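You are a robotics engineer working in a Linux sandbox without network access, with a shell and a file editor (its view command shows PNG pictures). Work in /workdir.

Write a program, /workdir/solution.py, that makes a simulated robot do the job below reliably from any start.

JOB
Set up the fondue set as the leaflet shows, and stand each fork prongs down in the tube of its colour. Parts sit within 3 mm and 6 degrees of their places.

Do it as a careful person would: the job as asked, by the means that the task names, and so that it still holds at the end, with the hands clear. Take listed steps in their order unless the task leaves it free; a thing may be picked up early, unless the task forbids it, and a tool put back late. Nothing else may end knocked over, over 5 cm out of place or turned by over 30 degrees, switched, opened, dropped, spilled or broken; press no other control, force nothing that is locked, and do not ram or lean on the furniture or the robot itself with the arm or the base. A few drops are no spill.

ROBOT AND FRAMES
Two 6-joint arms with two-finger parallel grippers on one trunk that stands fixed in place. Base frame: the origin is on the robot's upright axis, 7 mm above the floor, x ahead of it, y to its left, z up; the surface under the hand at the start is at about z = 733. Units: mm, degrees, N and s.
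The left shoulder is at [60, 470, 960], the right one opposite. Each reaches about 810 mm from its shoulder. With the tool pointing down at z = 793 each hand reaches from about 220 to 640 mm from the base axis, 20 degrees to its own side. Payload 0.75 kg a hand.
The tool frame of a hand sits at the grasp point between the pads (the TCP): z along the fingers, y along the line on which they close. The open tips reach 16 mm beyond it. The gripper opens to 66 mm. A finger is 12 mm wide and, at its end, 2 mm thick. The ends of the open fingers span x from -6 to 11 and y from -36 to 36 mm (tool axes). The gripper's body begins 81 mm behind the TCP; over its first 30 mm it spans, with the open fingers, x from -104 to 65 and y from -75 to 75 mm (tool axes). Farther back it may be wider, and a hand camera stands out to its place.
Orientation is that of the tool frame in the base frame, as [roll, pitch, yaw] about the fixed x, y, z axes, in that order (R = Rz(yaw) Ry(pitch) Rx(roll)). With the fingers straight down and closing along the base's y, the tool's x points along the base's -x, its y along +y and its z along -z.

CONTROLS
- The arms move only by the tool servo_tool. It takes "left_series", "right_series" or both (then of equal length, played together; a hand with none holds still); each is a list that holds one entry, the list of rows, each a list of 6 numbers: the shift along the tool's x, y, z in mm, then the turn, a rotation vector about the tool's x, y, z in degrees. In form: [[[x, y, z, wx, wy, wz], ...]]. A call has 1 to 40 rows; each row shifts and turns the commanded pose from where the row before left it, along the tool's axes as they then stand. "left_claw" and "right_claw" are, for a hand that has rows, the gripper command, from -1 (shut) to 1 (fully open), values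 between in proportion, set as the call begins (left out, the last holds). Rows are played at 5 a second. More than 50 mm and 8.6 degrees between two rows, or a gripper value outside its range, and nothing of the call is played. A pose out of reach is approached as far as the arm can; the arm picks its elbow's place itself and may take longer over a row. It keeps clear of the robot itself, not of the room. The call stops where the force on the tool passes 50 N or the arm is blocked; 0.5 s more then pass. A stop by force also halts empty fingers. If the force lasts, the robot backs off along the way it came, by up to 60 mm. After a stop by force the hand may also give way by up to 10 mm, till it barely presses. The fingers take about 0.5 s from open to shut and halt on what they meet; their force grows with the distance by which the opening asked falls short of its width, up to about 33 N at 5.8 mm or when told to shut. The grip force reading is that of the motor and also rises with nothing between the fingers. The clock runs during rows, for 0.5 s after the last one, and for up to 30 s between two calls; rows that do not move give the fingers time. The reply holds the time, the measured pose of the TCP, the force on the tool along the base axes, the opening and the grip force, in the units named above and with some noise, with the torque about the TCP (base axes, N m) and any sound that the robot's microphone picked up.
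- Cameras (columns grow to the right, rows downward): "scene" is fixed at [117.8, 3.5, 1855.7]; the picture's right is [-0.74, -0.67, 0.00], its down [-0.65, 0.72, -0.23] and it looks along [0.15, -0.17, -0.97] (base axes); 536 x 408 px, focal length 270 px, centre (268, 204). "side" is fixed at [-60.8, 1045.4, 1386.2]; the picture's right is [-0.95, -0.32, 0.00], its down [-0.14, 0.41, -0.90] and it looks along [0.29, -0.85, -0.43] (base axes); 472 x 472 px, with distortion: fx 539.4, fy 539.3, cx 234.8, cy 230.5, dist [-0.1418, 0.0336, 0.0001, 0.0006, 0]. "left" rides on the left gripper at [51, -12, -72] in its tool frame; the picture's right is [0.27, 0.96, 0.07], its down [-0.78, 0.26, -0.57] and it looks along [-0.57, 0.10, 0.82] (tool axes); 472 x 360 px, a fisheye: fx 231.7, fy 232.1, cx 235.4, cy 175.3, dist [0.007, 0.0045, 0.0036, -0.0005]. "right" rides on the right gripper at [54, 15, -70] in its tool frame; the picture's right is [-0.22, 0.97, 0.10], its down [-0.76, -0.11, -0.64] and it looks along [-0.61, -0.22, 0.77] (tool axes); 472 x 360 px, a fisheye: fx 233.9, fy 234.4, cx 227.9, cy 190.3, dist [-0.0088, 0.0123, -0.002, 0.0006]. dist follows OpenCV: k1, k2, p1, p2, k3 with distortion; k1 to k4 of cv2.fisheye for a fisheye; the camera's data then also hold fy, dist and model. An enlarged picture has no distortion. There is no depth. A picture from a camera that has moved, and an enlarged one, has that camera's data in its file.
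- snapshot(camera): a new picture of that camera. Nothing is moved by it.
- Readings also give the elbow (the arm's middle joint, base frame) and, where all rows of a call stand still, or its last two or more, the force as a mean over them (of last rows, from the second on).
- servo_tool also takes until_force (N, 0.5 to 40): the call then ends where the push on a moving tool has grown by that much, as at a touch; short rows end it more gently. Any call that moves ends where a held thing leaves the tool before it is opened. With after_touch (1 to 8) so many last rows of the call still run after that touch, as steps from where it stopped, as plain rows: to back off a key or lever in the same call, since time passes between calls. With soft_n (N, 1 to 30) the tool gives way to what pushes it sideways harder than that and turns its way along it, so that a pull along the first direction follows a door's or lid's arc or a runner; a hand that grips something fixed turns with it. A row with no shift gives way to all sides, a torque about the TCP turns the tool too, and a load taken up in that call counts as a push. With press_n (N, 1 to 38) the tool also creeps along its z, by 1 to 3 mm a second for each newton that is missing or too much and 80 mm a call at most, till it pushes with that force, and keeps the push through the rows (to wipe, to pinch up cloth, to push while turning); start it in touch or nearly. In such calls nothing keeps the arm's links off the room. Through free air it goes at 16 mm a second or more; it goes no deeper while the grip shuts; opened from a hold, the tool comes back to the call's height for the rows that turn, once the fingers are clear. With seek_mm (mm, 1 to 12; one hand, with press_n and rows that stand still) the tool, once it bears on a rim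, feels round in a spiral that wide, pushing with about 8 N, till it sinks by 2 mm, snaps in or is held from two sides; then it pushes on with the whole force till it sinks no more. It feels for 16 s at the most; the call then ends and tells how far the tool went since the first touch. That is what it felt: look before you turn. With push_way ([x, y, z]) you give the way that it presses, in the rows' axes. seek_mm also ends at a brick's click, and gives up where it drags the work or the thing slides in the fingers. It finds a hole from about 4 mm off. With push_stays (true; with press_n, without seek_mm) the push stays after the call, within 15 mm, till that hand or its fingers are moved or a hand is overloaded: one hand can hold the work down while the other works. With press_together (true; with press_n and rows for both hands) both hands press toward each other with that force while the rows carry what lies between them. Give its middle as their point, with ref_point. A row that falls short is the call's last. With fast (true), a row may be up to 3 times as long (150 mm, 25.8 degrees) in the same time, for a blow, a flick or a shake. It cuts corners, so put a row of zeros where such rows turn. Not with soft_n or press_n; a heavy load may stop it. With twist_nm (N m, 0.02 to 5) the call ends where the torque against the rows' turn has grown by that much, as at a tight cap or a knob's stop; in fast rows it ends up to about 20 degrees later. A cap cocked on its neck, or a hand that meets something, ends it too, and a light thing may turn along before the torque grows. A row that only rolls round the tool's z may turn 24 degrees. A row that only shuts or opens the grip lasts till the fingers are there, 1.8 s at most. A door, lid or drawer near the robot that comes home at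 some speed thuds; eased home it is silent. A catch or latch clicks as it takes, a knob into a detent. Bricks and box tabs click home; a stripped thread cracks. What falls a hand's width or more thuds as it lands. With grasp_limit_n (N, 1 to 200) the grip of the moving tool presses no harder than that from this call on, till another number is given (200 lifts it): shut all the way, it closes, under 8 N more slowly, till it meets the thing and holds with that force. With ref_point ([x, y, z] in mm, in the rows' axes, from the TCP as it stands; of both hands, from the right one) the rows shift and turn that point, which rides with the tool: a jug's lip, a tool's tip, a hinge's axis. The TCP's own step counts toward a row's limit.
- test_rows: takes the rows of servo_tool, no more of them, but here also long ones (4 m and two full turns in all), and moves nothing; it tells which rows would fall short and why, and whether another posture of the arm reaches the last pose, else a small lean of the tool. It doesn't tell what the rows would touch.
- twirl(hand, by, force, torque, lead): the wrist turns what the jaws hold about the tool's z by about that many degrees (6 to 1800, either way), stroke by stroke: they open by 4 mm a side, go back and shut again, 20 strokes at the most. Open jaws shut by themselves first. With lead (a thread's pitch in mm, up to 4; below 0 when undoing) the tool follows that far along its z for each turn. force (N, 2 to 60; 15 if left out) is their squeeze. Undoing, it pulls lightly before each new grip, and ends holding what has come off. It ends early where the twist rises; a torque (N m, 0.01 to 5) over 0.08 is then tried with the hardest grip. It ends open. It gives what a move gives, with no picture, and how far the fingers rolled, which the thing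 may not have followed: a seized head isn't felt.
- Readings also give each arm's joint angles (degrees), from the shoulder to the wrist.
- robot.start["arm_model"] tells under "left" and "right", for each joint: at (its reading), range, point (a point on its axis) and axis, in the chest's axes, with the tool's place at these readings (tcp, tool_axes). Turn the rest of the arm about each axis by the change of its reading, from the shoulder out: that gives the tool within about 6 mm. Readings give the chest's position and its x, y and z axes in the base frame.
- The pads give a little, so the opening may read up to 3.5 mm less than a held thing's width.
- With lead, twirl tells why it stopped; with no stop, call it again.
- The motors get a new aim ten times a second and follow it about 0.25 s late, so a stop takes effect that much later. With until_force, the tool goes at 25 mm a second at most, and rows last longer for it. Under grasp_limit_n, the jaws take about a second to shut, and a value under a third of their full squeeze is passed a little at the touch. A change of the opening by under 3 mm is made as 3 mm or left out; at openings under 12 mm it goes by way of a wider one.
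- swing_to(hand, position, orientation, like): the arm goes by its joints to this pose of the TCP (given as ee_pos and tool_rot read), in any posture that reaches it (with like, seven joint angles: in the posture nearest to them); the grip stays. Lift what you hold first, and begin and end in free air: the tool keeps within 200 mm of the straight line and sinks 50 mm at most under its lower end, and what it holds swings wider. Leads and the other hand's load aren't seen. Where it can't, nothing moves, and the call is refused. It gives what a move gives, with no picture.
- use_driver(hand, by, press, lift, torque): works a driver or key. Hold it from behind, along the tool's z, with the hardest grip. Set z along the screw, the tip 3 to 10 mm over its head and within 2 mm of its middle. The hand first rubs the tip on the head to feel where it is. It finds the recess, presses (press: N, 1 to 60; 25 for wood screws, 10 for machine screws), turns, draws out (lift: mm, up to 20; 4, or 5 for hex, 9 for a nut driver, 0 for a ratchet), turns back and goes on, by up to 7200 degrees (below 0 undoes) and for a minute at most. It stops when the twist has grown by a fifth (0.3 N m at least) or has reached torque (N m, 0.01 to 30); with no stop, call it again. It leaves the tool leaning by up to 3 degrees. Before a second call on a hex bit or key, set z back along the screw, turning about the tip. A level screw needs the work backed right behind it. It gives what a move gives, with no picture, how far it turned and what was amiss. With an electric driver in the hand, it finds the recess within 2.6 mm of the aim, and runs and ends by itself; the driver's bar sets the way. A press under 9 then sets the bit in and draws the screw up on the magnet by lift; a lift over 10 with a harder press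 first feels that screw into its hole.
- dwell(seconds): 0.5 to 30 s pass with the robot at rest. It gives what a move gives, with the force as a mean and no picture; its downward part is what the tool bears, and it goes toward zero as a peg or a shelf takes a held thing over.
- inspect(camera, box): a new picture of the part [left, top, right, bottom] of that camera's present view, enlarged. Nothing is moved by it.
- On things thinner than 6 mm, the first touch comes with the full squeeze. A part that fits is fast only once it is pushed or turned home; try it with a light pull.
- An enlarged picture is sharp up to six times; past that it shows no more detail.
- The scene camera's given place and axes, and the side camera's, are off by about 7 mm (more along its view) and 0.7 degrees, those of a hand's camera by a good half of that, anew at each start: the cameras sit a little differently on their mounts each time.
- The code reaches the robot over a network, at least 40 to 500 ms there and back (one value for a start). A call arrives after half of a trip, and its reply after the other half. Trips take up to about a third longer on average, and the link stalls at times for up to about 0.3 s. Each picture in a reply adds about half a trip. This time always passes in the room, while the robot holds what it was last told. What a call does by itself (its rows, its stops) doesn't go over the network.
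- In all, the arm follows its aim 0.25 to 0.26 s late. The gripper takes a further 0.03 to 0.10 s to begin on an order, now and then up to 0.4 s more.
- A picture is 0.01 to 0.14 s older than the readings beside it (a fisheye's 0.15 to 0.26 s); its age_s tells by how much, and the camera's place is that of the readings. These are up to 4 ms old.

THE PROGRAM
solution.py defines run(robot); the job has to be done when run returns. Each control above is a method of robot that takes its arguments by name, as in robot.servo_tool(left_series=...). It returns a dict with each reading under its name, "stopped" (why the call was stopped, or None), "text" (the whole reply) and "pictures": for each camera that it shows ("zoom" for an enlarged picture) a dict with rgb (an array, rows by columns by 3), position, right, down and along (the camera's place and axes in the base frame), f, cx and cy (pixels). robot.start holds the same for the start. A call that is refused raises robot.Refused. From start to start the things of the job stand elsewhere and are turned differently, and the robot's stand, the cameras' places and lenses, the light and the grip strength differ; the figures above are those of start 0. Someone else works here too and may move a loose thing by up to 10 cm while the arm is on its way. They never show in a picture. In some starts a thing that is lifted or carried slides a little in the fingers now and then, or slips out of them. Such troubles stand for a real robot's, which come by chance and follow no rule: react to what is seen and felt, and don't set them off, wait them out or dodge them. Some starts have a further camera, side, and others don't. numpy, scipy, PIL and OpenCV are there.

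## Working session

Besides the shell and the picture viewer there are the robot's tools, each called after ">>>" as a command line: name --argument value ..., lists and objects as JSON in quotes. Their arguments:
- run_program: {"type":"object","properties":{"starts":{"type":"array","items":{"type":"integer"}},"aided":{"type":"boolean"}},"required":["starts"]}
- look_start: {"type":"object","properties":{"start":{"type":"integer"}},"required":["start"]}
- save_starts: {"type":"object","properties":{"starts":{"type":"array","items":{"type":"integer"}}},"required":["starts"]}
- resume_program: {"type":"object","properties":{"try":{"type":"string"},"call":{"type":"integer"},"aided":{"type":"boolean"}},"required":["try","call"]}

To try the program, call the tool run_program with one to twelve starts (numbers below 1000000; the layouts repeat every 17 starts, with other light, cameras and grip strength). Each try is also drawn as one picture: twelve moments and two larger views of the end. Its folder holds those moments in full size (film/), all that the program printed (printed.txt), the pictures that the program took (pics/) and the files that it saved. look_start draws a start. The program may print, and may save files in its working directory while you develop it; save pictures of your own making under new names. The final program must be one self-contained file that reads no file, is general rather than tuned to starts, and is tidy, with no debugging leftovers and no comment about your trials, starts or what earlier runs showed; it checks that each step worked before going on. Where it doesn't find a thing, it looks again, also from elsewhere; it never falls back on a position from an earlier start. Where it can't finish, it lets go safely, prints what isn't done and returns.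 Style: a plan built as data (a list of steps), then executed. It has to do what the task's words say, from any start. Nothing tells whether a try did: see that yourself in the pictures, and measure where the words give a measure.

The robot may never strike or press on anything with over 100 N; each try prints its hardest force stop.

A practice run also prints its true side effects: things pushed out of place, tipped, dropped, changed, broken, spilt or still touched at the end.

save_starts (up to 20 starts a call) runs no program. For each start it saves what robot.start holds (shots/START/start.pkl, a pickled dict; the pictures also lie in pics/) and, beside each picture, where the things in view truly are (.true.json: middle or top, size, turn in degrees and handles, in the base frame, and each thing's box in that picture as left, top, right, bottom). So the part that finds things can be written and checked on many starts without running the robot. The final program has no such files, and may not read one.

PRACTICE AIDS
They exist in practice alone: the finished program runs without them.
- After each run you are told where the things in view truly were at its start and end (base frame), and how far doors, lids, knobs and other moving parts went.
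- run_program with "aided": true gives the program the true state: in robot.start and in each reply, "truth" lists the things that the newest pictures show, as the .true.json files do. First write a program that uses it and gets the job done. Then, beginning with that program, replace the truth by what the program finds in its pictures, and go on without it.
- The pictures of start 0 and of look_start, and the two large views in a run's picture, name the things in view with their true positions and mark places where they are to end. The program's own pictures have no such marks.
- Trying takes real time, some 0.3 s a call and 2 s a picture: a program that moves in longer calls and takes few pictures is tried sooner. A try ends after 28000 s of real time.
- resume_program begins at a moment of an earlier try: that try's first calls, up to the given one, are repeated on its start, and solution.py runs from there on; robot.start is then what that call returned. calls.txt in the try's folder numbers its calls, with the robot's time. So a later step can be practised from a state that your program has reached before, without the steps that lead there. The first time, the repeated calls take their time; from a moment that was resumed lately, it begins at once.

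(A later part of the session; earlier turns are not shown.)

```bash
cd /workdir && cat src/d_view.py src/e_belief.py; sed -n 280,295p src/g_arm.py
```

```text
# ---------------------------------------------------------------------------
# Pictures: projecting edges into them and measuring where the edges lie
# ---------------------------------------------------------------------------

def camera_pose(picture):
    axes = np.c_[picture["right"], picture["down"], picture["along"]]
    u, _, v = np.linalg.svd(axes)
    return pose(picture["position"], u @ v)


class Image:
    """A picture without distortion; its axes may be turned against those of its camera."""

    def __init__(self, picture, turned=np.eye(4)):
        self.rgb = np.ascontiguousarray(picture["rgb"])
        self.f = float(picture["f"])
        self.centre = np.array([picture["cx"], picture["cy"]], float) - 0.5
        self.turned = turned
        self.size = np.array(self.rgb.shape[1::-1])
        self.tones = np.log(self.rgb.astype(np.float32) + 30)
        self.blurred = {}

    def smooth(self, sigma):
        if sigma not in self.blurred:
            self.blurred[sigma] = cv2.GaussianBlur(self.tones, (0, 0), sigma)
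        return self.blurred[sigma]

    def maps(self):
        return edge_maps(self.smooth(0.8), 1)

    def pixels(self, points):
        return points[..., :2] / np.maximum(points[..., 2:], 1e-3) * self.f + self.centre

    def contains(self, pixels, border=2):
        return ((pixels >= border) & (pixels <= self.size - 1 - border)).all(-1)

    def colours(self, points):
        pixels = self.pixels(points)
        x, y = np.round(pixels[self.contains(pixels)]).astype(int).T
        return self.tones[y, x]

    def normals(self, points, tangents):
        """Unit normals of the projected edges, and the pixels that a millimetre of edge covers."""
        along = (tangents[:, :2] - points[:, :2] / points[:, 2:] * tangents[:, 2:]) / points[:, 2:] * self.f
        length = np.linalg.norm(along, axis=1)
        return np.c_[-along[:, 1], along[:, 0]] / np.maximum(length, 1e-9)[:, None], length

    def edges_across(self, pixels, normals, reach, blur, keep=4):
        """The offsets along each normal at which edges lie, and their strengths from 0 to 1."""
        stride = max(0.5, 0.6 * blur)
        offsets = np.arange(-math.ceil(reach / stride) - 2, math.ceil(reach / stride) + 3) * stride
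        tangents = np.c_[normals[:, 1], -normals[:, 0]]
        line = pixels[:, None] + offsets[None, :, None] * normals[:, None]
        side = 1.2 * blur * tangents[:, None]
        strips = [cv2.remap(self.smooth(blur), (line + k * side).astype(np.float32), None, cv2.INTER_CUBIC,
                            borderMode=cv2.BORDER_REPLICATE) for k in (-1, 0, 1)]
        across = np.linalg.norm(np.gradient(sum(strips) / 3, stride, axis=1), axis=2)
        along = np.linalg.norm(strips[2] - strips[0], axis=2) / (2.4 * blur)
        before, here, after = across[:, :-2], across[:, 1:-1], across[:, 2:]
        contrast = (np.maximum(here - 1.5 * along[:, 1:-1], 0) * math.hypot(blur, 0.8)) ** 2
        strength = contrast / (contrast + 0.05 ** 2) * (0.7 + 0.3 * contrast / (contrast + 0.2 ** 2))
        strength *= (here > before) & (here >= after) & self.contains(line[:, 1:-1], 1)
        peak = offsets[1:-1] + stride * 0.5 * (before - after) / np.minimum(before - 2 * here + after, -1e-9)
        best = np.argsort(-strength * np.exp(-0.5 * (offsets[1:-1] / reach) ** 2), axis=1)[:, :keep]
        strength = np.take_along_axis(strength, best, 1)
        return np.where(strength > 0, np.take_along_axis(peak, best, 1), 0), strength


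DIRECTIONS = 12     # of edges
SEEN = 0.38         # the share of its edges by which a thing counts as seen


def edge_maps(tones, slack):
    """For each edge direction, how well each pixel serves as such an edge, at half the picture's size."""
    gx, gy = cv2.Scharr(tones, -1, 1, 0, scale=1 / 32), cv2.Scharr(tones, -1, 0, 1, scale=1 / 32)
    xx, yy, xy = (sum(cv2.split(product)) for product in (gx * gx, gy * gy, gx * gy))
    power = np.hypot(xx - yy, 2 * xy)
    angle = 0.5 * np.arctan2(2 * xy, xx - yy)
    ridge = power / (cv2.dilate(power, np.ones((3, 3))) + 1e-9)
    strength = 255 * power / (power + 0.04 ** 2) * ridge
    kernel = cv2.getStructuringElement(cv2.MORPH_ELLIPSE, (2 * slack + 1,) * 2)
    maps = []
    for k in range(DIRECTIONS):
        fit = np.cos(angle - np.float32(k * np.pi / DIRECTIONS)) ** 2
        fit *= fit * fit
        single = cv2.dilate((strength * fit * fit).astype(np.uint8), kernel)
        maps.append(cv2.GaussianBlur(single, (0, 0), 1.2)[::2, ::2].astype(np.uint16))
    return maps


def match_edges(maps, pixels, normals, low, size):
    """The mean edge response of at most 250 points, shifted from low on in steps of two pixels."""
    total = np.zeros(size[::-1], np.uint16)
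    bins = np.round(np.arctan2(normals[:, 1], normals[:, 0]) / np.pi * DIRECTIONS).astype(int) % DIRECTIONS
    height, width = maps[0].shape
    for (x, y), k in zip(np.round((pixels + low) / 2).astype(int).tolist(), bins.tolist()):
        x0, y0, x1, y1 = max(x, 0), max(y, 0), min(x + size[0], width), min(y + size[1], height)
        if x0 < x1 and y0 < y1:
            total[y0 - y:y1 - y, x0 - x:x1 - x] += maps[k][y0:y1, x0:x1]
    return total.astype(np.float32) / (255 * max(len(pixels), 1))


def peaks(response, count, radius):
    """The highest cells of a map that lie this far apart, each with its value."""
    found = []
    for _ in range(count):
        row, column = map(int, np.unravel_index(response.argmax(), response.shape))
        found.append(((row, column), float(response[row, column])))
        cv2.circle(response, (column, row), radius, -1.0, -1)
    return found


def some(count, most):
    return np.unique(np.linspace(0, count - 1, min(count, most)).astype(int))


@dataclass
class Fit:
    """A shape's pose in the axes of a picture, and what the edges tell about a step from there."""
    at: np.ndarray
    score: float = 0.0
    length: float = 0.0
    information: np.ndarray = None
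    pull: np.ndarray = None

    @property
    def good(self):
        return self.score > SEEN

    @property
    def hidden(self):
        """Whether too little of the shape would show to tell anything."""
        return self.length < 40


class Sighting:
    """One shape in one picture, behind the shapes that may hide it (each with its pose and a margin)."""

    def __init__(self, image, shape, screens=()):
        self.image, self.shape, self.screens = image, shape, screens

    def scale(self, at):
        """Pixels per millimetre."""
        return self.image.f / max(apply(at, self.shape.middle)[2], 60.0)

    def edges(self, at, pitch=4.0):
        """The visible edge points, their tangents, edge numbers, and the share of pitch that each covers."""
        eye, spacing = inverse(at)[:3, 3], pitch / self.scale(at)
        points, tangents, numbers = self.shape.outline(eye, spacing)
        seen = apply(at, points)
        keep = np.flatnonzero((seen[:, 2] > 15) & self.image.contains(self.image.pixels(seen)))
        keep = keep[~self.shape.hides(points[keep], eye)]
        for shape, place, margin in self.screens:
            back = inverse(place)
            keep = keep[~shape.hides(apply(back, seen[keep]), back[:3, 3], margin)]
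        stretch = self.image.normals(seen[keep], tangents[keep] @ at[:3, :3].T)[1]
        return points[keep], tangents[keep], numbers[keep], np.minimum(1, stretch * spacing / pitch)

    def slopes(self, at, points, tangents):
        """The edge points' pixels and normals, and how a step of the shape moves them along the normals."""
        seen = apply(at, points)
        normals = self.image.normals(seen, tangents @ at[:3, :3].T)[0]
        slope = np.c_[normals, -(normals * seen[:, :2]).sum(1) / seen[:, 2]] * self.image.f / seen[:, 2:] @ at[:3, :3]
        return self.image.pixels(seen), normals, np.c_[slope, np.radians(np.cross(points, slope))]

    def fit(self, expected, covariance, tries=5):
        """The best fit among the poses that the covariance allows."""
        points, tangents, _, cover = self.edges(expected, 8.0)
        if cover.sum() < 5:
            return Fit(expected)
        slopes = self.slopes(expected, points, tangents)[2]
        doubt = float(np.sqrt(np.percentile(((slopes @ covariance) * slopes).sum(1), 98)))
        if doubt < 2.5:
            return self.settle(expected, expected, covariance, doubt + 0.7)
        starts = self.guesses(expected, covariance, points[cover > 0.4], tangents[cover > 0.4], tries)
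        fits = [self.settle(start, expected, covariance, 3.5) for start in starts]
        surprise = [self.surprise(fit, expected, covariance) for fit in fits]
        return max(zip(fits, surprise), key=lambda pair: pair[0].score - 0.003 * pair[1])[0]

    @staticmethod
    def surprise(fit, expected, covariance):
        off = unstep(inverse(expected) @ fit.at)
        return float(off @ np.linalg.solve(covariance + 0.1 ** 2 * np.eye(6), off))

    def guesses(self, expected, covariance, points, tangents, keep):
        """Poses drawn from the covariance, each slid over the picture to where its edges match best."""
        if len(points) < 5:
            return [expected]
        chosen = some(len(points), 160)
        points, tangents, image = points[chosen], tangents[chosen], self.image
        middle = points[np.argmin(np.linalg.norm(points - points.mean(0), axis=1))]
        seen = apply(expected, middle)
        across = np.c_[np.eye(2), -seen[:2] / seen[2]] * image.f / seen[2] @ expected[:3, :3]
        moves = np.c_[across, np.radians(np.cross(middle, across))]
        spot = moves @ covariance @ moves.T + 2.0 * np.eye(2)
        gain = covariance @ moves.T @ np.linalg.inv(spot)
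        values, vectors = np.linalg.eigh(covariance - gain @ moves @ covariance)
        root = vectors * np.sqrt(np.maximum(values, 0))
        bend = np.sqrt(np.percentile(((self.slopes(expected, points, tangents)[2] @ root) ** 2).sum(1), 90))
        draws = np.random.default_rng(0).normal(size=(int(np.clip(2 * bend ** 2, 1, 150)), 6))
        draws[0] = 0
        reach = 2 * np.ceil(np.clip(1.7 * np.sqrt(np.diag(spot)), 2, 90)).astype(int)
        shifts = np.stack(np.meshgrid(*(np.arange(-r, r + 1, 2) for r in reach)), -1)
        penalty = 0.004 * ((shifts @ np.linalg.inv(spot)) * shifts).sum(-1)
        found = []
        for draw in draws:
            at = expected @ step(root @ draw)
            pixels, normals, _ = self.slopes(at, points, tangents)
            response = match_edges(image.maps, pixels, normals, -reach, tuple(reach + 1)) - penalty
            for peak, value in peaks(response, 4, 3):
                found.append((value - 0.002 * draw @ draw, at, image.pixels(apply(at, middle)) + shifts[peak]))
        starts, traces = [], []
        for _, at, aim in sorted(found, key=lambda entry: -entry[0])[:4 * keep]:
            for _ in range(3):
                at = at @ step(gain @ (aim - image.pixels(apply(at, middle))))
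            pixels, normals, _ = self.slopes(at, points, tangents)
            if all(np.percentile(np.abs(((pixels - other) * normals).sum(1)), 80) > 2.5 for other in traces):
                starts.append(at)
                traces.append(pixels)
        return starts[:keep]

    def settle(self, at, expected, covariance, slack):
        """Draws the shape onto the edges near it, with a tolerance in pixels that shrinks by rounds."""
        finest = max(0.9, 0.25 * self.scale(at))
        rounds = [s for s in slack * 0.65 ** np.arange(6) if s > 1.1 * finest] + [finest] * 2
        for sigma in rounds:
            points, tangents, numbers, cover = self.edges(at)
            if cover.sum() < 8:
                return Fit(at)
            pixels, normals, slopes = self.slopes(at, points, tangents)
            offsets, strength = self.image.edges_across(pixels, normals, 2.5 * sigma + 1, 0.8)
            back, move = unstep(inverse(at) @ expected), np.zeros(6)
            for _ in range(4):
                near = strength * np.exp(-0.5 * ((offsets - (slopes @ move)[:, None]) / sigma) ** 2)
                shares = near / (near.sum(1, keepdims=True) + 0.15) * cover[:, None]
                # The points of one edge share its errors, so a long edge counts for less than their sum.
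                crowd = np.bincount(numbers, shares.sum(1))[numbers]
                weights = shares / ((0.6 * sigma) ** 2 + crowd * (0.25 * finest) ** 2)[:, None]
                information = slopes.T @ (slopes * weights.sum(1)[:, None])
                pull = slopes.T @ (weights * offsets).sum(1)
                move = back + covariance @ np.linalg.solve(np.eye(6) + information @ covariance,
                                                           pull - information @ back)
            at = at @ step(move)
        score = float(near.max(1) @ cover / cover.sum())
        return Fit(at, score, 4.0 * cover.sum() / self.scale(at), information, pull - information @ move)


# ---------------------------------------------------------------------------
# What is believed about every pose, and how surely
# ---------------------------------------------------------------------------

class Belief:
    """A Kalman filter over small corrections to all frames."""

    def __init__(self):
        self.mean, self.covariance = np.zeros(0), np.zeros((0, 0))

    def allot(self, count):
        first = len(self.mean)
        self.mean, self.covariance = np.pad(self.mean, (0, count)), np.pad(self.covariance, (0, count))
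        return slice(first, first + count)

    def fade(self, index, covariance, keep=0.0):
        """Keeps this share of what is known about these corrections; the rest is drawn anew."""
        self.mean[index] *= keep
        self.covariance[index, :] *= keep
        self.covariance[:, index] *= keep
        self.covariance[index, index] += (1 - keep ** 2) * covariance

    @staticmethod
    def link(frame, other):
        """How the corrections move a frame against another, along the axes of the first."""
        return adjoint(inverse(frame.pose)) @ (frame.slopes() - other.slopes())

    def doubt(self, frame, other):
        link = self.link(frame, other)
        return link @ self.covariance @ link.T

    def absorb(self, frame, other, at, information, pull=np.zeros(6)):
        """Takes in a measurement which says that the frame has the pose at in the other frame."""
        prior = self.mean.copy()
        for _ in range(3):
            link = self.link(frame, other)
            off = unstep(inverse(other.pose @ at) @ frame.pose) + link @ (prior - self.mean)
            spill = self.covariance @ link.T
            gain = spill @ np.linalg.inv(np.eye(6) + information @ link @ spill)
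            self.mean = prior + gain @ (pull - information @ off)
        self.covariance -= gain @ information @ spill.T
        self.covariance = (self.covariance + self.covariance.T) / 2


class Frame:
    """A pose within a parent frame (or the base frame), with its correction in the belief."""

    def __init__(self, belief, parent=None, local=HERE, covariance=np.zeros((6, 6))):
        self.belief, self.index = belief, belief.allot(6)
        self.put(parent, local, covariance)

    def put(self, parent, local, covariance):
        self.parent, self.nominal = parent, local
        self.belief.fade(self.index, covariance)

    def loosen(self, covariance):
        self.belief.covariance[self.index, self.index] += covariance

    @property
    def local(self):
        return self.nominal @ step(self.belief.mean[self.index])

    @property
    def pose(self):
        return self.parent.pose @ self.local if self.parent else self.local

    def slopes(self):
        slopes = self.parent.slopes() if self.parent else np.zeros((6, len(self.belief.mean)))
        slopes[:, self.index] += adjoint(self.pose)
        return slopes


class Thing(Frame):
    """A part or an obstacle. It has no parent for as long as its place isn't known."""

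    def __init__(self, belief, kind, colour=None):
        super().__init__(belief)
        self.kind, self.colour = kind, colour
        self.name = f"{colour} {kind.name}" if colour else kind.name
        self.seated = False
        self.missed = []        # the places at which it was sought in vain

    def misses_at(self, place):
        return sum(norm(apply(place, self.shape.middle) - spot) < 12 for spot in self.missed)

    def lose(self):
        self.missed, self.parent, self.seated = [self.middle], None, False

    @property
    def located(self):
        return self.parent.located if isinstance(self.parent, Thing) else self.parent is not None

    @property
    def shape(self):
        return self.kind.shape

    @property
    def middle(self):
        return apply(self.pose, self.shape.middle)
    def offset(self, tool, point):
        """How far a point of the hand is from where it would be at this pose."""
        return apply(self.hand.pose, point) - apply(tool, point)

    def hover(self, tool, point, height, tolerance, rounds=8, free=True):
        """Comes to rest at a height over a pose, within the tolerance sideways."""
        for _ in range(rounds):
            off = self.offset(tool, point)
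            way = off[2] - height
            if norm(off[:2]) < tolerance and abs(way) < 1.5 and gap(self.hand.pose, tool)[1] < 0.6 + 0.6 * tolerance:
                break
            self.creep(shift(z=height + (way if abs(way) < 1.2 else 0.15 * way * (way > 10))) @ tool, point, free)

    def sink(self, tool, point, floor=0.0):
        """Goes down to a height over a pose, or until it bears lightly on something; returns the height."""
        height, stalls, stride = self.offset(tool, point)[2], 0, 4.5
```

```bash
cd /workdir && cat src/f_top.py src/h_world.py
```

```text
# ---------------------------------------------------------------------------
# The table from above: where each kind of thing may lie
# ---------------------------------------------------------------------------

AREA = np.array([[130.0, -740.0], [820.0, 600.0]])      # the part of the table that the arms reach
DOWNWARD = turn(0, 180)


def tile_boxes(picture, height):
    """Boxes of the overhead picture that cover the table at about a pixel per millimetre."""
    grid = np.stack(np.meshgrid(*(np.arange(a, b + 1, 30) for a, b in AREA.T), [height]), -1).reshape(-1, 3)
    seen, whole = apply(inverse(camera_pose(picture)), grid), Image(picture)
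    pixels = whole.pixels(seen)
    pixels = pixels[whole.contains(pixels, 0)]
    size = whole.size * max(1 / 5.5, whole.f / np.median(seen[:, 2]))
    low, high = pixels.min(0), pixels.max(0)
    counts = np.ceil((high - low - 0.06 * size) / (0.94 * size)).astype(int)
    corners = itertools.product(*map(np.linspace, low, high - size, counts))
    return [[*map(float, corner), *map(float, corner + size)] for corner in map(np.array, corners)
            if (np.abs(pixels - corner - size / 2) < 0.47 * size).all(1).any()]


def join_tiles(whole, tiles, eye, height):
    """One picture from the place of the camera that looks straight down."""
    f, (x, y) = eye[2, 3] - height, eye[:2, 3]
    cx, cy = x - AREA[0, 0], AREA[1, 1] - y
    size = (int(AREA[1, 0] - AREA[0, 0]) + 360, int(AREA[1, 1] - AREA[0, 1]))
    turned = pose(rotation=eye[:3, :3].T @ DOWNWARD[:3, :3])
    rays = turned[:3, :3] @ np.linalg.inv([[f, 0, cx - 0.5], [0, f, cy - 0.5], [0, 0, 1]])
    total = np.full((size[1], size[0], 4), 1e-9, np.float32)
    for picture in [whole, *tiles]:
        rows, columns = (np.minimum(np.arange(n), np.arange(n)[::-1]) for n in picture["rgb"].shape[:2])
        weight = np.clip((np.minimum.outer(rows, columns) - 1) / 12, 0, 1) * (1e-4 if picture is whole else 1)
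        lens = np.array([[picture["f"], 0, picture["cx"] - 0.5], [0, picture["f"], picture["cy"] - 0.5], [0, 0, 1]])
        layers = np.dstack([picture["rgb"] * weight[..., None], weight]).astype(np.float32)
        total += cv2.warpPerspective(layers, lens @ rays, size, flags=cv2.INTER_LINEAR | cv2.WARP_INVERSE_MAP)
    rgb = np.clip(total[..., :3] / total[..., 3:] + 0.5, 0, 255).astype(np.uint8)
    return Image(dict(rgb=rgb, f=f, cx=cx, cy=cy), turned)


class TopSearch:
    """Slides and turns the level edges of a shape over the table, each at its own height."""

    def __init__(self, image):
        self.image, self.maps = image, edge_maps(image.smooth(0.9), 2)
        self.corner = shift(AREA[0, 0], AREA[1, 1]) @ DOWNWARD
        self.size = tuple(((AREA[1] - AREA[0] + [100, 0]) // 2).astype(int).tolist())
        self.cells = apply(self.corner, np.stack(np.meshgrid(*map(np.arange, self.size), [0]), -1)[:, :, 0] * 2)

    def level_maps(self, table, height):
        plane = (table @ shift(z=height) @ self.corner)[:3, [0, 1, 3]] * [2, 2, 1]
        lens = np.c_[np.eye(2) * self.image.f, self.image.centre] / 2
        warp, size = np.r_[lens, [UP]] @ plane, (self.size[0] + 80, self.size[1])
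        return [cv2.warpPerspective(m, warp, size, flags=cv2.INTER_LINEAR | cv2.WARP_INVERSE_MAP) for m in self.maps]

    @staticmethod
    def template(shape, rest):
        """The level edges that show from above; short edges get more than their share of the points."""
        back = inverse(rest)
        eyes = [apply(back, polar(r, a, 5000)[:3, 3]) for r, a in ((1, 0), (900, 10), (900, 130), (900, 250))]
        points, tangents, numbers = shape.outline(eyes[0], 1.5)
        keep = ~np.any([shape.hides(points, eye) for eye in eyes], 0) & (np.abs(tangents @ rest[2, :3]) < 0.3)
        shares = np.cumsum(keep / np.sqrt(np.bincount(numbers)[numbers]))
        chosen = np.searchsorted(shares, spread(keep.sum(), 2.0) * shares[-1])
        return apply(rest, points[chosen]), tangents[chosen] @ rest[:3, :3].T

    def candidates(self, table, kind, rest, yaws, weights, count):
        """The best poses on the table (given in the picture's axes), with a weight for each place of the anchor."""
        points, tangents = self.template(kind.shape, rest)
        levels = np.round(points[:, 2] / 7)
        groups = [(levels == n, self.level_maps(table, points[levels == n, 2].mean())) for n in np.unique(levels)]
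        anchor = apply(rest, kind.anchor)
        best, best_yaw = np.zeros(weights.shape, np.float32), np.zeros(weights.shape)
        for yaw in yaws:
            spin = (DOWNWARD @ turn(2, yaw))[:3, :3]
            pixels, normals = (points - anchor) @ spin[:2].T, tangents @ spin[[1, 0]].T * [-1, 1]
            response = sum(match_edges(maps, pixels[g], normals[g], 0, self.size) * np.float32(g.mean())
                           for g, maps in groups)
            best_yaw[response > best] = yaw
            best = np.maximum(best, response)
        return [flat(*self.cells[peak], best_yaw[peak]) @ shift(*-anchor[:2]) @ rest
                for peak, value in peaks(best * weights, count, 5) if value > 0.1]


def chroma(tones):
    return np.stack([tones[..., 0] - tones[..., 1], (tones[..., 0] + tones[..., 1]) / 2 - tones[..., 2]], -1)


def likeness(tones, grey, colour):
    """From 0 to 1, how much more these tones resemble a colour than the other colours, wood or grey."""
    references = np.array([COLOURS[colour], *(v for k, v in COLOURS.items() if k != colour), (0.18, 0.4), (0, 0)])
    distances = ((chroma(tones - grey)[..., None, :] - references) ** 2).sum(-1)
    shares = np.exp((distances.min(-1, keepdims=True) - distances) / 0.06)
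    return shares[..., 0] / shares.sum(-1)


# ---------------------------------------------------------------------------
# The world: all things, and looking at them
# ---------------------------------------------------------------------------

@dataclass
class Shot:
    """A picture, the frame of its camera, and the arm that carries the camera."""
    image: Image
    camera: Frame
    arm: Arm = None

    @property
    def back(self):
        """The base frame in the picture's axes."""
        return inverse(self.camera.pose @ self.image.turned)


def upright_at(place, point):
    """Level axes at a point of a thing that has this pose, in the thing's own frame."""
    return inverse(place) @ shift(*apply(place, point))


class World:
    def __init__(self, robot):
        self.robot, self.belief = robot, Belief()
        self.table = Frame(self.belief, None, shift(z=733), loose((0, 0, 8, 0.03, 0.03, 0)))
        self.overview = robot.start["pictures"]["scene"]
        self.overhead = Frame(self.belief, None, camera_pose(self.overview), loose((7, 7, 12, 0.7, 0.7, 0.7)))
        self.arms = [Arm(robot, self.belief, side) for side in ("right", "left")]
        self.things = [Thing(self.belief, kind) for kind in (SLAB, LEAFLET, POT, RING, REST, BLOCK, COVER, CUP, TIN)]
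        (self.slab, self.leaflet, self.pot, self.ring, self.rest, self.block,
         self.cover, self.cup, self.tin) = self.things
        self.forks = [Thing(self.belief, FORK, colour) for colour in COLOURS]
        self.legs = [Thing(self.belief, LEG) for _ in SOCKETS]
        self.things += self.forks + self.legs

    def others(self, thing=None):
        return [other for other in self.things if other.located and other is not thing]

    def screens(self, shot, thing):
        """All that may hide a thing in a picture."""
        back = shot.back
        screens = [(other.shape, back @ other.pose, 0.8) for other in self.others(thing)]
        for arm in self.arms:
            if arm is shot.arm:
                screens.append((whole_fingers(round(arm.opening)), back @ arm.hand.pose, 0.5))
            elif not arm.parked:
                screens += [(shape, back @ place, 2.0) for shape, place in arm.body()]
        return screens

    def absorb(self, shot, thing, fit):
        self.belief.absorb(thing, shot.camera, shot.image.turned @ fit.at, fit.information, fit.pull)

    def measure(self, shot, thing, jolt=None, news=True, margin=0.04):
        """Fits a thing to a picture; a jolt is how it may have been shifted, which has to fit better by a margin.
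        A good fit is taken in if it shows such a shift, or if the view is a new one."""
        screens, expected = self.screens(shot, thing), shot.back @ thing.pose
        covariance = self.belief.doubt(thing, shot.camera)

        def best_fit(doubt):
            return max((Sighting(shot.image, shape, screens).fit(expected, doubt)
                        for shape in (thing.shape, *thing.kind.variants)), key=lambda fit: fit.score)

        fit = best_fit(covariance)
        if jolt is not None:
            shifted = best_fit(covariance + jolt)
            if shifted.good and shifted.score > fit.score + margin and shifted.length > max(0.6 * fit.length, 25):
                thing.loosen(jolt)
                fit, news = shifted, True
        if fit.good and news:
            self.absorb(shot, thing, fit)
        return fit

    def shots(self, arm, points, most=2, widest=220):
        """Enlarged pictures from a hand's camera that cover the points."""
        size, pixels = np.array(arm.lens["rgb"].shape[1::-1]), arm.fisheye(points)
        pixels = pixels[((pixels > 0) & (pixels < size)).all(1) & (np.linalg.norm(pixels - size / 2, axis=1) < 215)]
        groups = [pixels] if len(pixels) else []
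        while 0 < len(groups) < most and np.ptp(groups[0], axis=0).max() > widest:
            along = groups[0][:, np.ptp(groups[0], axis=0).argmax()]
            first = along < (along.min() + along.max()) / 2
            groups = sorted([groups[0][first], groups[0][~first], *groups[1:]], key=lambda g: -np.ptp(g, axis=0).max())
        found = []
        for group in groups:
            half = np.clip(np.ptp(group, axis=0).max() / 2 + 12, 50, widest / 2 + 20)
            middle = np.clip((group.min(0) + group.max(0)) / 2, half, size - half)
            found.append(self.enlarge(arm, [*(middle - half), *(middle + half)]))
        return found

    def zoom(self, arm, box):
        picture = self.robot.inspect(camera=arm.side, box=[float(side) for side in box])["pictures"]["zoom"]
        arm.note_tool(camera_pose(picture) @ inverse(arm.camera.nominal))
        return picture

    def enlarge(self, arm, box):
        return Shot(Image(self.zoom(arm, box)), arm.camera, arm)

    def look(self, arm, points, things, most=2):
        """Measures things (each with its jolt) round the points; returns the most telling fit of each."""
        shots = self.shots(arm, points, most)
        return {thing: max([self.measure(shot, thing, jolt) for shot in shots] or [Fit(HERE)],
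                           key=lambda fit: (fit.good, fit.length)) for thing, jolt in things}

    def top_shot(self):
        """The table from the overhead camera."""
        height = self.table.pose[2, 3]
        whole = self.robot.snapshot(camera="scene")["pictures"]["scene"]
        tiles = [self.robot.inspect(camera="scene", box=box)["pictures"]["zoom"] for box in tile_boxes(whole, height)]
        return Shot(join_tiles(whole, tiles, self.overhead.pose, height), self.overhead)

    def top_shot_by(self, arm):
        """The table as far as a hand's camera sees it."""
        size = np.array(arm.lens["rgb"].shape[1::-1])
        corners = [size * (x, y) for x in (0.08, 0.44) for y in (0.03, 0.49)]
        tiles = [self.zoom(arm, [*corner, *(corner + 0.48 * size)]) for corner in corners]
        return Shot(join_tiles(tiles[0], tiles[1:], arm.camera.pose, self.table.pose[2, 3]), arm.camera, arm)

    def survey(self):
        """Checks from above that the things are where they are believed to be, and searches for the others."""
        shot = self.top_shot()
        for thing in self.others():
            fit = self.measure(shot, thing, news=False)
            if thing.parent is self.table or thing.parent is self.slab and fit.length > 600:
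                fit = self.measure(shot, thing, self.nudge(thing), False, 0.2 if thing.seated else 0.06)
            gone = thing.parent is self.table and not (fit.good or fit.hidden)
            if gone or thing.misses_at(thing.pose) > 1:
                thing.parent = None
        self.search(shot, self.things)
        return shot

    def search(self, shot, things):
        lost = [thing for thing in things if thing.parent is None]
        search = TopSearch(shot.image) if lost else None
        for thing in lost:
            if thing.kind is LEG and self.block.located and not thing.missed:
                thing.put(self.block, BLOCK_HOLES[self.legs.index(thing)], loose((0.4, 0.4, 0.3, 1, 1, 0)))
            else:
                self.find(shot, search, thing)

    def nudge(self, thing, distance=5.0, angle=5.0):
        """The covariance of a push along the table."""
        lying = tilt_of(thing.pose) > 45
        return loose((distance, distance, 0, 0, 0, angle if thing.kind.period or lying else 0),
                     upright_at(thing.pose, thing.shape.middle * lying))

    def grey(self, shot):
        """The tone of the slab's top."""
        spots = [[x, y, 15] for x in range(30, 90, 10) for y in range(-80, 81, 10)]
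        tones = shot.image.colours(apply(shot.back @ self.slab.pose, spots)) if self.slab.located else []
        return np.median(tones, 0) if len(tones) else np.zeros(3)

    def weights(self, shot, search, thing):
        """How likely it is, from what else lies there and from the colour, that the anchor is over each cell."""
        cells = search.cells.reshape(-1, 3)
        weights = np.ones(len(cells))
        if thing is self.rest:
            weights *= np.linalg.norm(cells - self.ring.local[:3, 3], axis=1) < 30 if self.ring.located else 0
        else:
            eye = inverse(shot.back)[:3, 3]
            for other in self.others(thing):
                back = inverse(other.pose)
                covered = other.shape.hides(apply(back @ self.table.pose, cells), apply(back, eye), 0.0)
                weights[covered] *= 0.6 if other in (self.slab, self.rest) else 0.2
        if thing is self.leaflet and self.slab.located:
            weights *= cells[:, 0] > self.slab.local[0, 3] - 50
        if thing.colour:
            pixels = shot.image.pixels(apply(shot.back @ self.table.pose, search.cells + [0, 0, 12]))
            tones = cv2.remap(shot.image.smooth(1.5), pixels.astype(np.float32), None, cv2.INTER_LINEAR)
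            weights *= likeness(tones, self.grey(shot), thing.colour).ravel()
        return weights.reshape(search.cells.shape[:2])

    def find(self, shot, search, thing):
        """Searches the table for a thing and gives it its place."""
        kind, table = thing.kind, shot.back @ self.table.pose
        sighting = Sighting(shot.image, thing.shape, self.screens(shot, thing))
        weights = self.weights(shot, search, thing)
        pitch, fits = max(2.0, 170 / (kind.shape.radius + norm(kind.anchor - kind.shape.middle))), []
        for rest in kind.rests:
            period = kind.period if tilt_of(rest) < 45 else 360
            yaws = yaw_of(thing.local) + np.arange(-period / 2, period / 2 or 1, pitch)
            if kind is LEAFLET:
                yaws = np.arange(-135, -45, pitch)
            for place in search.candidates(table, kind, rest, yaws, weights, 4):
                sigma = (25 if kind is LEAFLET else 2.5, 2.5, 8, 0.5, 0.5, pitch if period else 0)
                about = HERE if kind is LEAFLET else upright_at(place, kind.anchor)
                fits.append((sighting.fit(table @ place, loose(sigma, about)), place, period))
        for fit, place, _ in fits:
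            fit.score *= 0.8 ** thing.misses_at(self.table.pose @ place) * (fit.length > 1.5 * kind.shape.radius)
        fit, place, period = max(fits, key=lambda entry: entry[0].score, default=(Fit(HERE), HERE, 0))
        if fit.good:
            lifted, sigma = self.footing(thing, place)
            thing.put(self.table, lifted, loose((40, 40, *sigma, 20 if period else 0), upright_at(place, kind.anchor)))
            self.absorb(shot, thing, fit)

    def footing(self, thing, place):
        """The pose of a thing on what lies under it, and the doubt about its height and its tilt."""
        if thing is self.leaflet:
            return place, (3, 2, 2)
        if thing is self.ring and (not self.rest.located or gap(self.rest.local, place)[0] < 25):
            return shift(z=12) @ place, (0.3, 0.2, 0.2)
        points = apply(self.table.pose @ place, thing.kind.points)
        touched = [other for other in self.others(thing) if thing.kind.grasps
                   and other.shape.distance(apply(inverse(other.pose), points)).min() < -4]
        return (shift(z=10) @ place, (8, 8, 8)) if touched else (place, (0.2, 0.15, 0.15))

    def tube_colours(self, shot):
        """The tube that belongs to each colour."""
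        rim = [polar(8.2, angle, 72)[:3, 3] for angle in range(0, 360, 20)]
        tones = [shot.image.colours(apply(shot.back @ self.slab.pose @ tube, rim)) for tube in TUBES]
        shades = np.array([chroma(np.median(t, 0) - self.grey(shot)) if len(t) else np.zeros(2) for t in tones])
        order = max(itertools.permutations(range(len(TUBES))),
                    key=lambda order: (shades[list(order)] * list(COLOURS.values())).sum())
        return {colour: TUBES[k] for colour, k in zip(COLOURS, order)}
```

```bash
cd /workdir && cat build.sh dev_tail.py lg.sh show.sh picks.py; cat devtools.py | head -80; ls; cat x_force.py
```

```text
#!/bin/bash
# build.sh            -> final program;  build.sh dev [extra.py] -> instrumented
cd /workdir
cat src/*.py > solution.py
if [ "$1" = dev ]; then cat devtools.py dev_tail.py $2 >> solution.py; fi
python3 -m py_compile solution.py && wc -l solution.py

# ======== dev instrumentation ========
import time, traceback, pickle, os
np.set_printoptions(precision=1,suppress=True,linewidth=200)
LOG=open('log.txt','w'); G={'truth':[], 'n':0,'clock':0,'t0':time.time(),'call':0,'shots':[]}
def log(*a): print('%5.0f #%d'%(G['clock'],G['call']),*a,file=LOG,flush=True)
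class Spy:
    def __init__(s,r): s.r=r; s.start=r.start; s.Refused=r.Refused
    def __getattr__(s,n):
        def f(**k):
            r=getattr(s.r,n)(**k); G['call']+=1; G['clock']=r.get('clock',G['clock']); G['reply']=r
            if r.get('truth'): G['truth']=r['truth']
            if r.get('stopped'): log('STOPPED',*[r[s+k] for s in('left','right') if s in r['stopped'] for k in('_wrist_force','_joint angles','_opening')])
            for line in r.get('text','').split('\n'):
                if any(w in line.lower() for w in('sound','thud','click','heard')): log('SOUND',line[:150])
            return r
        return f
def wrapm(cls,name,after=None,before=None):
    old=getattr(cls,name)
    def new(*a,**k):
        if before: before(*a,**k)
        r=old(*a,**k)
        if after: after(r,*a,**k)
        return r
    setattr(cls,name,staticmethod(new) if isinstance(cls.__dict__[name],staticmethod) else new)
def sd(w,a,b): return np.sqrt(np.diag(w.belief.doubt(a,b)))
def _pre(w,shot,thing,jolt=None,news=True,margin=0): G['pre']=shot.back@thing.pose
def _meas(fit,w,shot,thing,jolt=None,news=True,margin=0):
    G["w"]=w
    if not shot.arm and jolt is None and (thing.parent is w.table or thing.parent is w.slab and fit.length>600): return
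    if not hasattr(shot,'n'): G['n']+=1; shot.n=G['n']; shot.out=np.ascontiguousarray((255*(shot.image.rgb[...,::-1]/255.)**.7).astype('u1'))
    if not shot.arm:
        mv=gap(G['pre'],shot.back@thing.pose); G.setdefault('top',[]).append('%s%s %.2f/%d%s'%(thing.name.split()[-1 if not thing.colour else 0][:4],'*'*thing.seated,fit.score,fit.length,' MOVED %.1f %.1f'%mv if sum(mv)>.01 else ''))
        draw(shot.out,w,shot,thing,(0,0,255) if fit.score>SEEN else (255,0,255)); return
    c=shift(*thing.shape.middle); d=unstep(inverse(G['pre']@c)@fit.at@c)
    log('   pic',shot.n,thing.name,'score %.2f len %d'%(fit.score,fit.length),'d',d,'' if fit.score>SEEN else 'MISS')
    if fit.length>0:
        draw(shot.out,w,shot,thing,(0,0,255) if fit.score>SEEN else (255,0,255)); cv2.imwrite('o%03d.jpg'%shot.n,shot.out,[1,85])
    if KEEP and shot.arm: G['shots'].append(dict(n=shot.n,name=thing.name,kind=thing.kind.name,pic=dict(rgb=shot.image.rgb,f=shot.image.f,cx=shot.image.centre[0]+.5,cy=shot.image.centre[1]+.5),at=shot.back@thing.pose,pre=G['pre'],score=fit.score,hand=shot.back@shot.arm.hand.pose,opening=shot.arm.opening,held=shot.arm.held is thing,table=shot.back@w.table.pose,others=[(t.kind.name,shot.back@t.pose) for t in w.others(thing)]))
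KEEP=False
wrapm(World,'measure',_meas,_pre)
def true_rel(w,thing):
    """truth of a thing (nearest of its kind) relative to the true slab, next to the belief"""
    T=G['truth']; sl=[t for t in T if t['name']=='slate slab']; c=apply(thing.pose,CENTRE[thing.kind.name]); C=[t for t in T if NAMES.get(t['name']) is thing.kind]
    if sl: G['slab']=flat(*sl[0]['centre'],sl[0]['yaw'])@shift(z=-43.5)
    if not C or 'slab' not in G: return ''
    t=min(C,key=lambda t:norm(c-t['centre'])); rel=apply(inverse(G['slab']),t['centre'])
    return 'true %s yaw %.0f tilt %s belief-true %s'%(rel,wrap(t['yaw']-yaw_of(G['slab'])),t['tilt'],apply(inverse(w.slab.pose),c)-rel)
def _look(r,w,arm,points,things,most=2):
    th=things[-1][0]; log('  ',th.name,'tilt %.1f'%tilt_of(th.pose),true_rel(w,th),*(['inhand',th.local[:3,3],'sd',sd(w,th,w.slab)[:3]] if th is arm.held and th.kind is FORK else []))
wrapm(World,'look',_look)
wrapm(World,'find',lambda r,w,sh,se,th:log('find',th.name,(th.middle,round(tilt_of(th.pose)),true_rel(w,th)) if th.located else 'NOT FOUND'))
def _srv(shot,w):
    log('survey',', '.join(G.pop('top',[])))
    if hasattr(shot,'n'): cv2.imwrite('s%03d.jpg'%shot.n,shot.out,[1,80])
wrapm(World,'survey',_srv)
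def _ins(r,k,step): log('DONE',step.part.name,'error %.2f'%step.error(),unstep(inverse(step.place)@step.part.local),true_rel(k.world,step.part))
wrapm(Worker,'install',_ins)
wrapm(Worker,'find_mount',lambda f,k,arm:log('mount',k.world.belief.mean[arm.camera.index]))
wrapm(Worker,'calibrate',lambda r,k,arm:log('calib',arm.side,'off',k.world.belief.mean[arm.offsets],'base',k.world.belief.mean[arm.base.index],'cam',k.world.belief.mean[arm.camera.index],'sd',sd(k.world,arm.hand,k.world.slab)))
wrapm(Planner,'move_for',lambda m,p,th,*a,**k:log('MOVE',th.name,m.arm.side,'cost %.1f'%m.cost,'grasp',[g is m.grasp for g in th.kind.grasps].index(True),'final' if m.spot is None else apply(m.spot,th.shape.middle),'real %.0f'%(time.time()-G['t0'])))
def _str(r,arm,tool,*a,**k): log('     straight err',arm.hand.pose[:3,3]-tool[:3,3],'%.1f'%gap(arm.hand.pose,tool)[1],'open',arm.opening)
wrapm(Arm,'straight',_str)
def _crp(r,arm,tool,point,*a,**k): log('     creep err',apply(arm.hand.pose,point)-apply(tool,point),'%.1f'%gap(arm.hand.pose,tool)[1],'sl',''.join('-0+'[int(round(v))+1] for v in arm.slack),'open',arm.opening)
wrapm(Arm,'creep',_crp)
wrapm(Arm,'grip',lambda r,arm,o,*a,**k:log('   grip',o,'->',arm.opening,G['reply'][arm.side+'_grip_force']))
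G['moves']=[]
def _fb(arm,path,free=True): G['mv']=dict(side=arm.side,q0=arm.joints.copy(),goal=path[-1],rows=len(path),free=free,s0=arm.slack.copy())
def _fa(r,arm,path,free=True):
    fr=chain(arm.joints); lev=np.zeros(6)
    if arm.held and arm.mass: m=apply(fr[-1]@arm.held.local,arm.held.shape.middle); lev=np.array([np.cross(m-f[:3,3],UP)@f[:3,k] for f,k in zip(fr,JOINT_AXES)])
    G['moves'].append(dict(G['mv'],q=arm.joints.copy(),cmd=arm.command.copy(),slack=arm.slack.copy(),held=arm.held.kind.name if arm.held and arm.mass else '',lev=lev,F=np.r_[G['reply'][arm.side+'_wrist_force'],G['reply'][arm.side+'_moment']],call=G['call']))
wrapm(Arm,'follow',_fa,_fb)
wrapm(Worker,'travel',lambda r,k,arm,tool:log('   travel',arm.side,'err',arm.hand.pose[:3,3]-tool[:3,3],'q',np.round(arm.joints).astype(int),'open',arm.opening))
wrapm(Arm,'sink',lambda r,arm,tool,point,*a:log('   sink',arm.offset(tool,point)))
wrapm(Arm,'hover',lambda r,arm,tool,point,h,*a,**k:log('   hover',h,arm.offset(tool,point)))
_init=Trouble.__init__
def dump(w,name):
    fr=[w.table,w.overhead]+w.things+[f for a in w.arms for f in(a.base,a.hand,a.camera)]; ix=lambda f:next((i for i,g in enumerate(fr) if g is f),None)
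    pickle.dump(dict(mean=w.belief.mean,cov=w.belief.covariance,frames=[(ix(f.parent),f.nominal,getattr(f,'seated',0)) for f in fr],arms=[dict(joints=a.joints,opening=a.opening,claw=a.claw,parked=a.parked,held=ix(a.held)) for a in w.arms],ground=G.get('ground')),open(name,'wb'))
wrapm(Planner,'mark_ground',lambda r,p:G.update(ground=p.ground))
def _ti(s,*a):
    log('TROUBLE',*a); _init(s,*a)
    if 'w' in G: dump(G['w'],'state%d.pkl'%G['call'])
Trouble.__init__=_ti
_run=run
def run(robot):
    pickle.dump({k:v for k,v in robot.start.items()},open('start.pkl','wb'))
    try: (experiment if 'experiment' in globals() else _run)(Spy(robot))
    except Exception: log(traceback.format_exc()); print(traceback.format_exc()[-160:])
    final(); log('END real %.0f'%(time.time()-G['t0']))
    pickle.dump(G['moves'],open('moves.pkl','wb'))
    if KEEP: pickle.dump(G['shots'],open('shots.pkl','wb'))
_print=print
def print(*a,**k):
    if 'file' in k or not str(a[0]).startswith('Trouble'): _print(*a,**k)
_mk=make_plan
def make_plan(w,t): G['plan']=_mk(w,t); return G['plan']
def final():
    w=G.get('w')
    for st in G.get('plan',[]):
        if st.part: log('FINAL',st.part.name,'tries',st.tries,'error %.2f'%st.error(),true_rel(w,st.part))
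#!/bin/bash
# short view of the logs of a run
for d in runs/$1_start*; do echo "== $d: $(grep END $d/log.txt)"; grep -E 'TROUBLE|SOUND|Error|NOT FOUND' $d/log.txt | sed -E 's/^ *[0-9]+ //; s/TROUBLE (the )?//; s/ was stopped \(stopped in/ stop/; s/\((left|right) hand\): the//; s/\(the readings.*//' | cut -c1-80 | head -${2:-12} | tr '\n' ';'; echo; grep -o -E '[a-z]+\*? [0-9./]+ MOVED [0-9. ]+' $d/log.txt | awk '$4>3||/\*/{printf "%s %s/%s; ",$1,$4,$5}' | cut -c1-200; grep DONE $d/log.txt | sed -E 's/.*DONE (burner |fuel |stove |iron )?(...).*error ([0-9.]+).*/\2 \3/' | tr '\n' ' '; echo; done
#!/bin/bash
# show.sh RUN START FROM TO [exclude-regex] [width]
awk -v a=$3 -v b=$4 '{n=substr($2,2)+0; if(n>=a&&n<=b)print}' runs/$1_start$2/log.txt | grep -v -E "${5:-creep|hover}" | sed -E 's/^ *[0-9]+ //; s/ +/ /g; s/\[ /[/g; s/ \]/]/g; s/belief-true/b-t/; s/score //' | cut -c1-${6:-130}
import re,glob,sys
name=sys.argv[1]
for f in sorted(sum([glob.glob('runs/%s*/log.txt'%r) for r in sys.argv[2:]],[])):
    t=open(f).read()
    for seg in re.split(r'(?=#\d+ MOVE )',t)[1:]:
        m=re.match(r'#(\d+) MOVE (.*?) (left|right) cost (\S+) grasp (\d+) (final)?',seg)
        if name not in m[2]: continue
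        seg=re.split(r'survey',seg)[0]
        g=re.search(r'grip 0 -> (\S+) (\S+)',seg); sk=re.search(r'sink \[(.*?)\]',seg); q=re.findall(r'travel.*?q \[(.*?)\]',seg)
        after=seg[g.end():] if g else ''
        print(f[5:8]+'/'+f[14:].split('/')[0],m[1],m[3][0],'F' if m[6] else '-','g',m[5],'q',[tuple(map(int,x.split()[1:3])) for x in q[:2]],'sink',' '.join(sk[1].split()) if sk else '','grip',g and g[1],'tilt',' '.join(re.findall(r'tilt (\S+) true',after)[:4]),'open',' '.join(dict.fromkeys(re.findall(r'open (\S+)',re.split('grip',after)[0])))[:24],'|',(re.search(r'TROUBLE .*?(left the tool|force|$)',seg,re.M) or [''])[0][-24:])
NAMES={'slate slab':SLAB,'burner cup':CUP,'fuel paste tin':TIN,'burner cover':COVER,'iron ring':RING,'small caquelon':POT,'long fork':FORK,'leg block':BLOCK,'leaflet':LEAFLET,'wooden rest':REST,'stove leg':LEG}
CENTRE={'slab':(0,0,43.5),'burner cup':(0,-27,11),'burner cover':(0,-27,7.5),'fuel tin':(0,0,14),'iron ring':(0,0,2.5),'caquelon':(-39.3,0,33.5),'fork':(0,0,102.5),'leg block':(0,0,12.5),'wooden rest':(0,0,6),'stove leg':(0,0,44.5),'leaflet':(0,70,131)}
def versus(thing,truth):
    c=apply(thing.pose,CENTRE[thing.kind.name]); T=[t for t in truth if NAMES.get(t['name']) is thing.kind]
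    if not T: return None
    t=min(T,key=lambda t:norm(c-t['centre'])); return np.r_[c-t['centre'],wrap(yaw_of(thing.pose)-t['yaw'],thing.kind.period or 1e-9) if tilt_of(thing.pose)<45 else 0]
def draw(out,world,shot,thing,colour=(0,0,255),k=1):
    at=shot.back@thing.pose
    for u in shot.image.pixels(apply(at,Sighting(shot.image,thing.shape,world.screens(shot,thing)).edges(at,6)[0])): cv2.circle(out,tuple(np.round((u+.5)*k*8-4).astype(int).tolist()),8,colour,-1,cv2.LINE_AA,3)
__pycache__
build.sh
calib1.py
calib2.py
calib3.py
calib4.py
calib5.py
calib6.py
calib7.py
dev.py
dev_tail.py
devtools.py
exp1.py
exp2.py
exp_head.py
fing.py
fing2.py
fric.py
grip0.py
leaf.py
lg.sh
montage.py
ortho0.py
picks.py
pics
runs
shapes_dev.py
shots
show.sh
solution.py
src
src_bak4
src_bak5
start0
sub.py
t2.py
t_a.py
t_col.py
t_edges.py
t_head.py
t_mount.py
t_plan.py
t_pot.py
t_q.py
t_q2.py
t_see.py
t_top.py
t_v.py
t_why.py
tab.py
truth.py
v
x_ctl.py
x_force.py
x_keep.py
x_modes.py
x_mount.py
x_probe.py
x_tip.py
x_views.py
def experiment(robot):
    k=Worker(robot); w=k.world; k.prepare(); a=w.arms[1]; D=[]
    own=np.array([g.cost for g in RING.grasps]); c,sp=k.planner.grasp_costs(a,w.ring,w.ring.pose,own); k.pick(w.ring,k.planner.cheapest(a,RING,c,sp))
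    def raw(tag,dq,rows):
        q0=a.joints.copy(); c0=a.command.copy(); stop=''
        try: a.play(list(np.linspace(a.command,a.command+dq,rows+1)[1:]))
        except Trouble as e: stop=str(e)[37:44]; a.command=a.joints.copy()
        r=G['reply']; F=np.r_[r['left_wrist_force'],r['left_moment']]; fr=chain(a.joints)
        tau=np.array([(np.cross((fr[-1][:3,3]-f[:3,3])/1000,F[:3])+F[3:])@f[:3,j] for f,j in zip(fr,JOINT_AXES)])
        log('X',tag,'q',a.joints[1:3],'moved',(a.joints-q0)[1:3],'lag',(a.command-a.joints)[1:5],'tau',tau[1:5],'F %.0f'%norm(F[:3]),stop); D.append((tag,a.joints.copy(),a.command.copy(),F,tau,stop))
    def post(r,z): return a.shoulder@polar(r,-20,z-960)@turn(1,180-35)@turn(2,round(a.joints[5]/90)*90)
    raw('lift',np.array([0,-6,-3,0,0,0]),12)
    for r in (480,560,610,650,680):
        a.swing(post(r,880)); log('X swing',r,G['reply']['stopped'],a.joints)
        raw('down',np.array([0,1.5,0,0,0,0]),3)
        for _ in range(3): raw('up',np.array([0,-2.,0,0,0,0]),3)
        raw('fold',np.array([0,0,3,0,0,0]),4)
        raw('both',np.array([0,-2,3,0,0,0]),5)
        raw('ext',np.array([0,-1,-3,0,0,0]),5)
        raw('fast',np.array([0,-10,18,0,0,0]),5)
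    pickle.dump(D,open('force.pkl','wb'))
```

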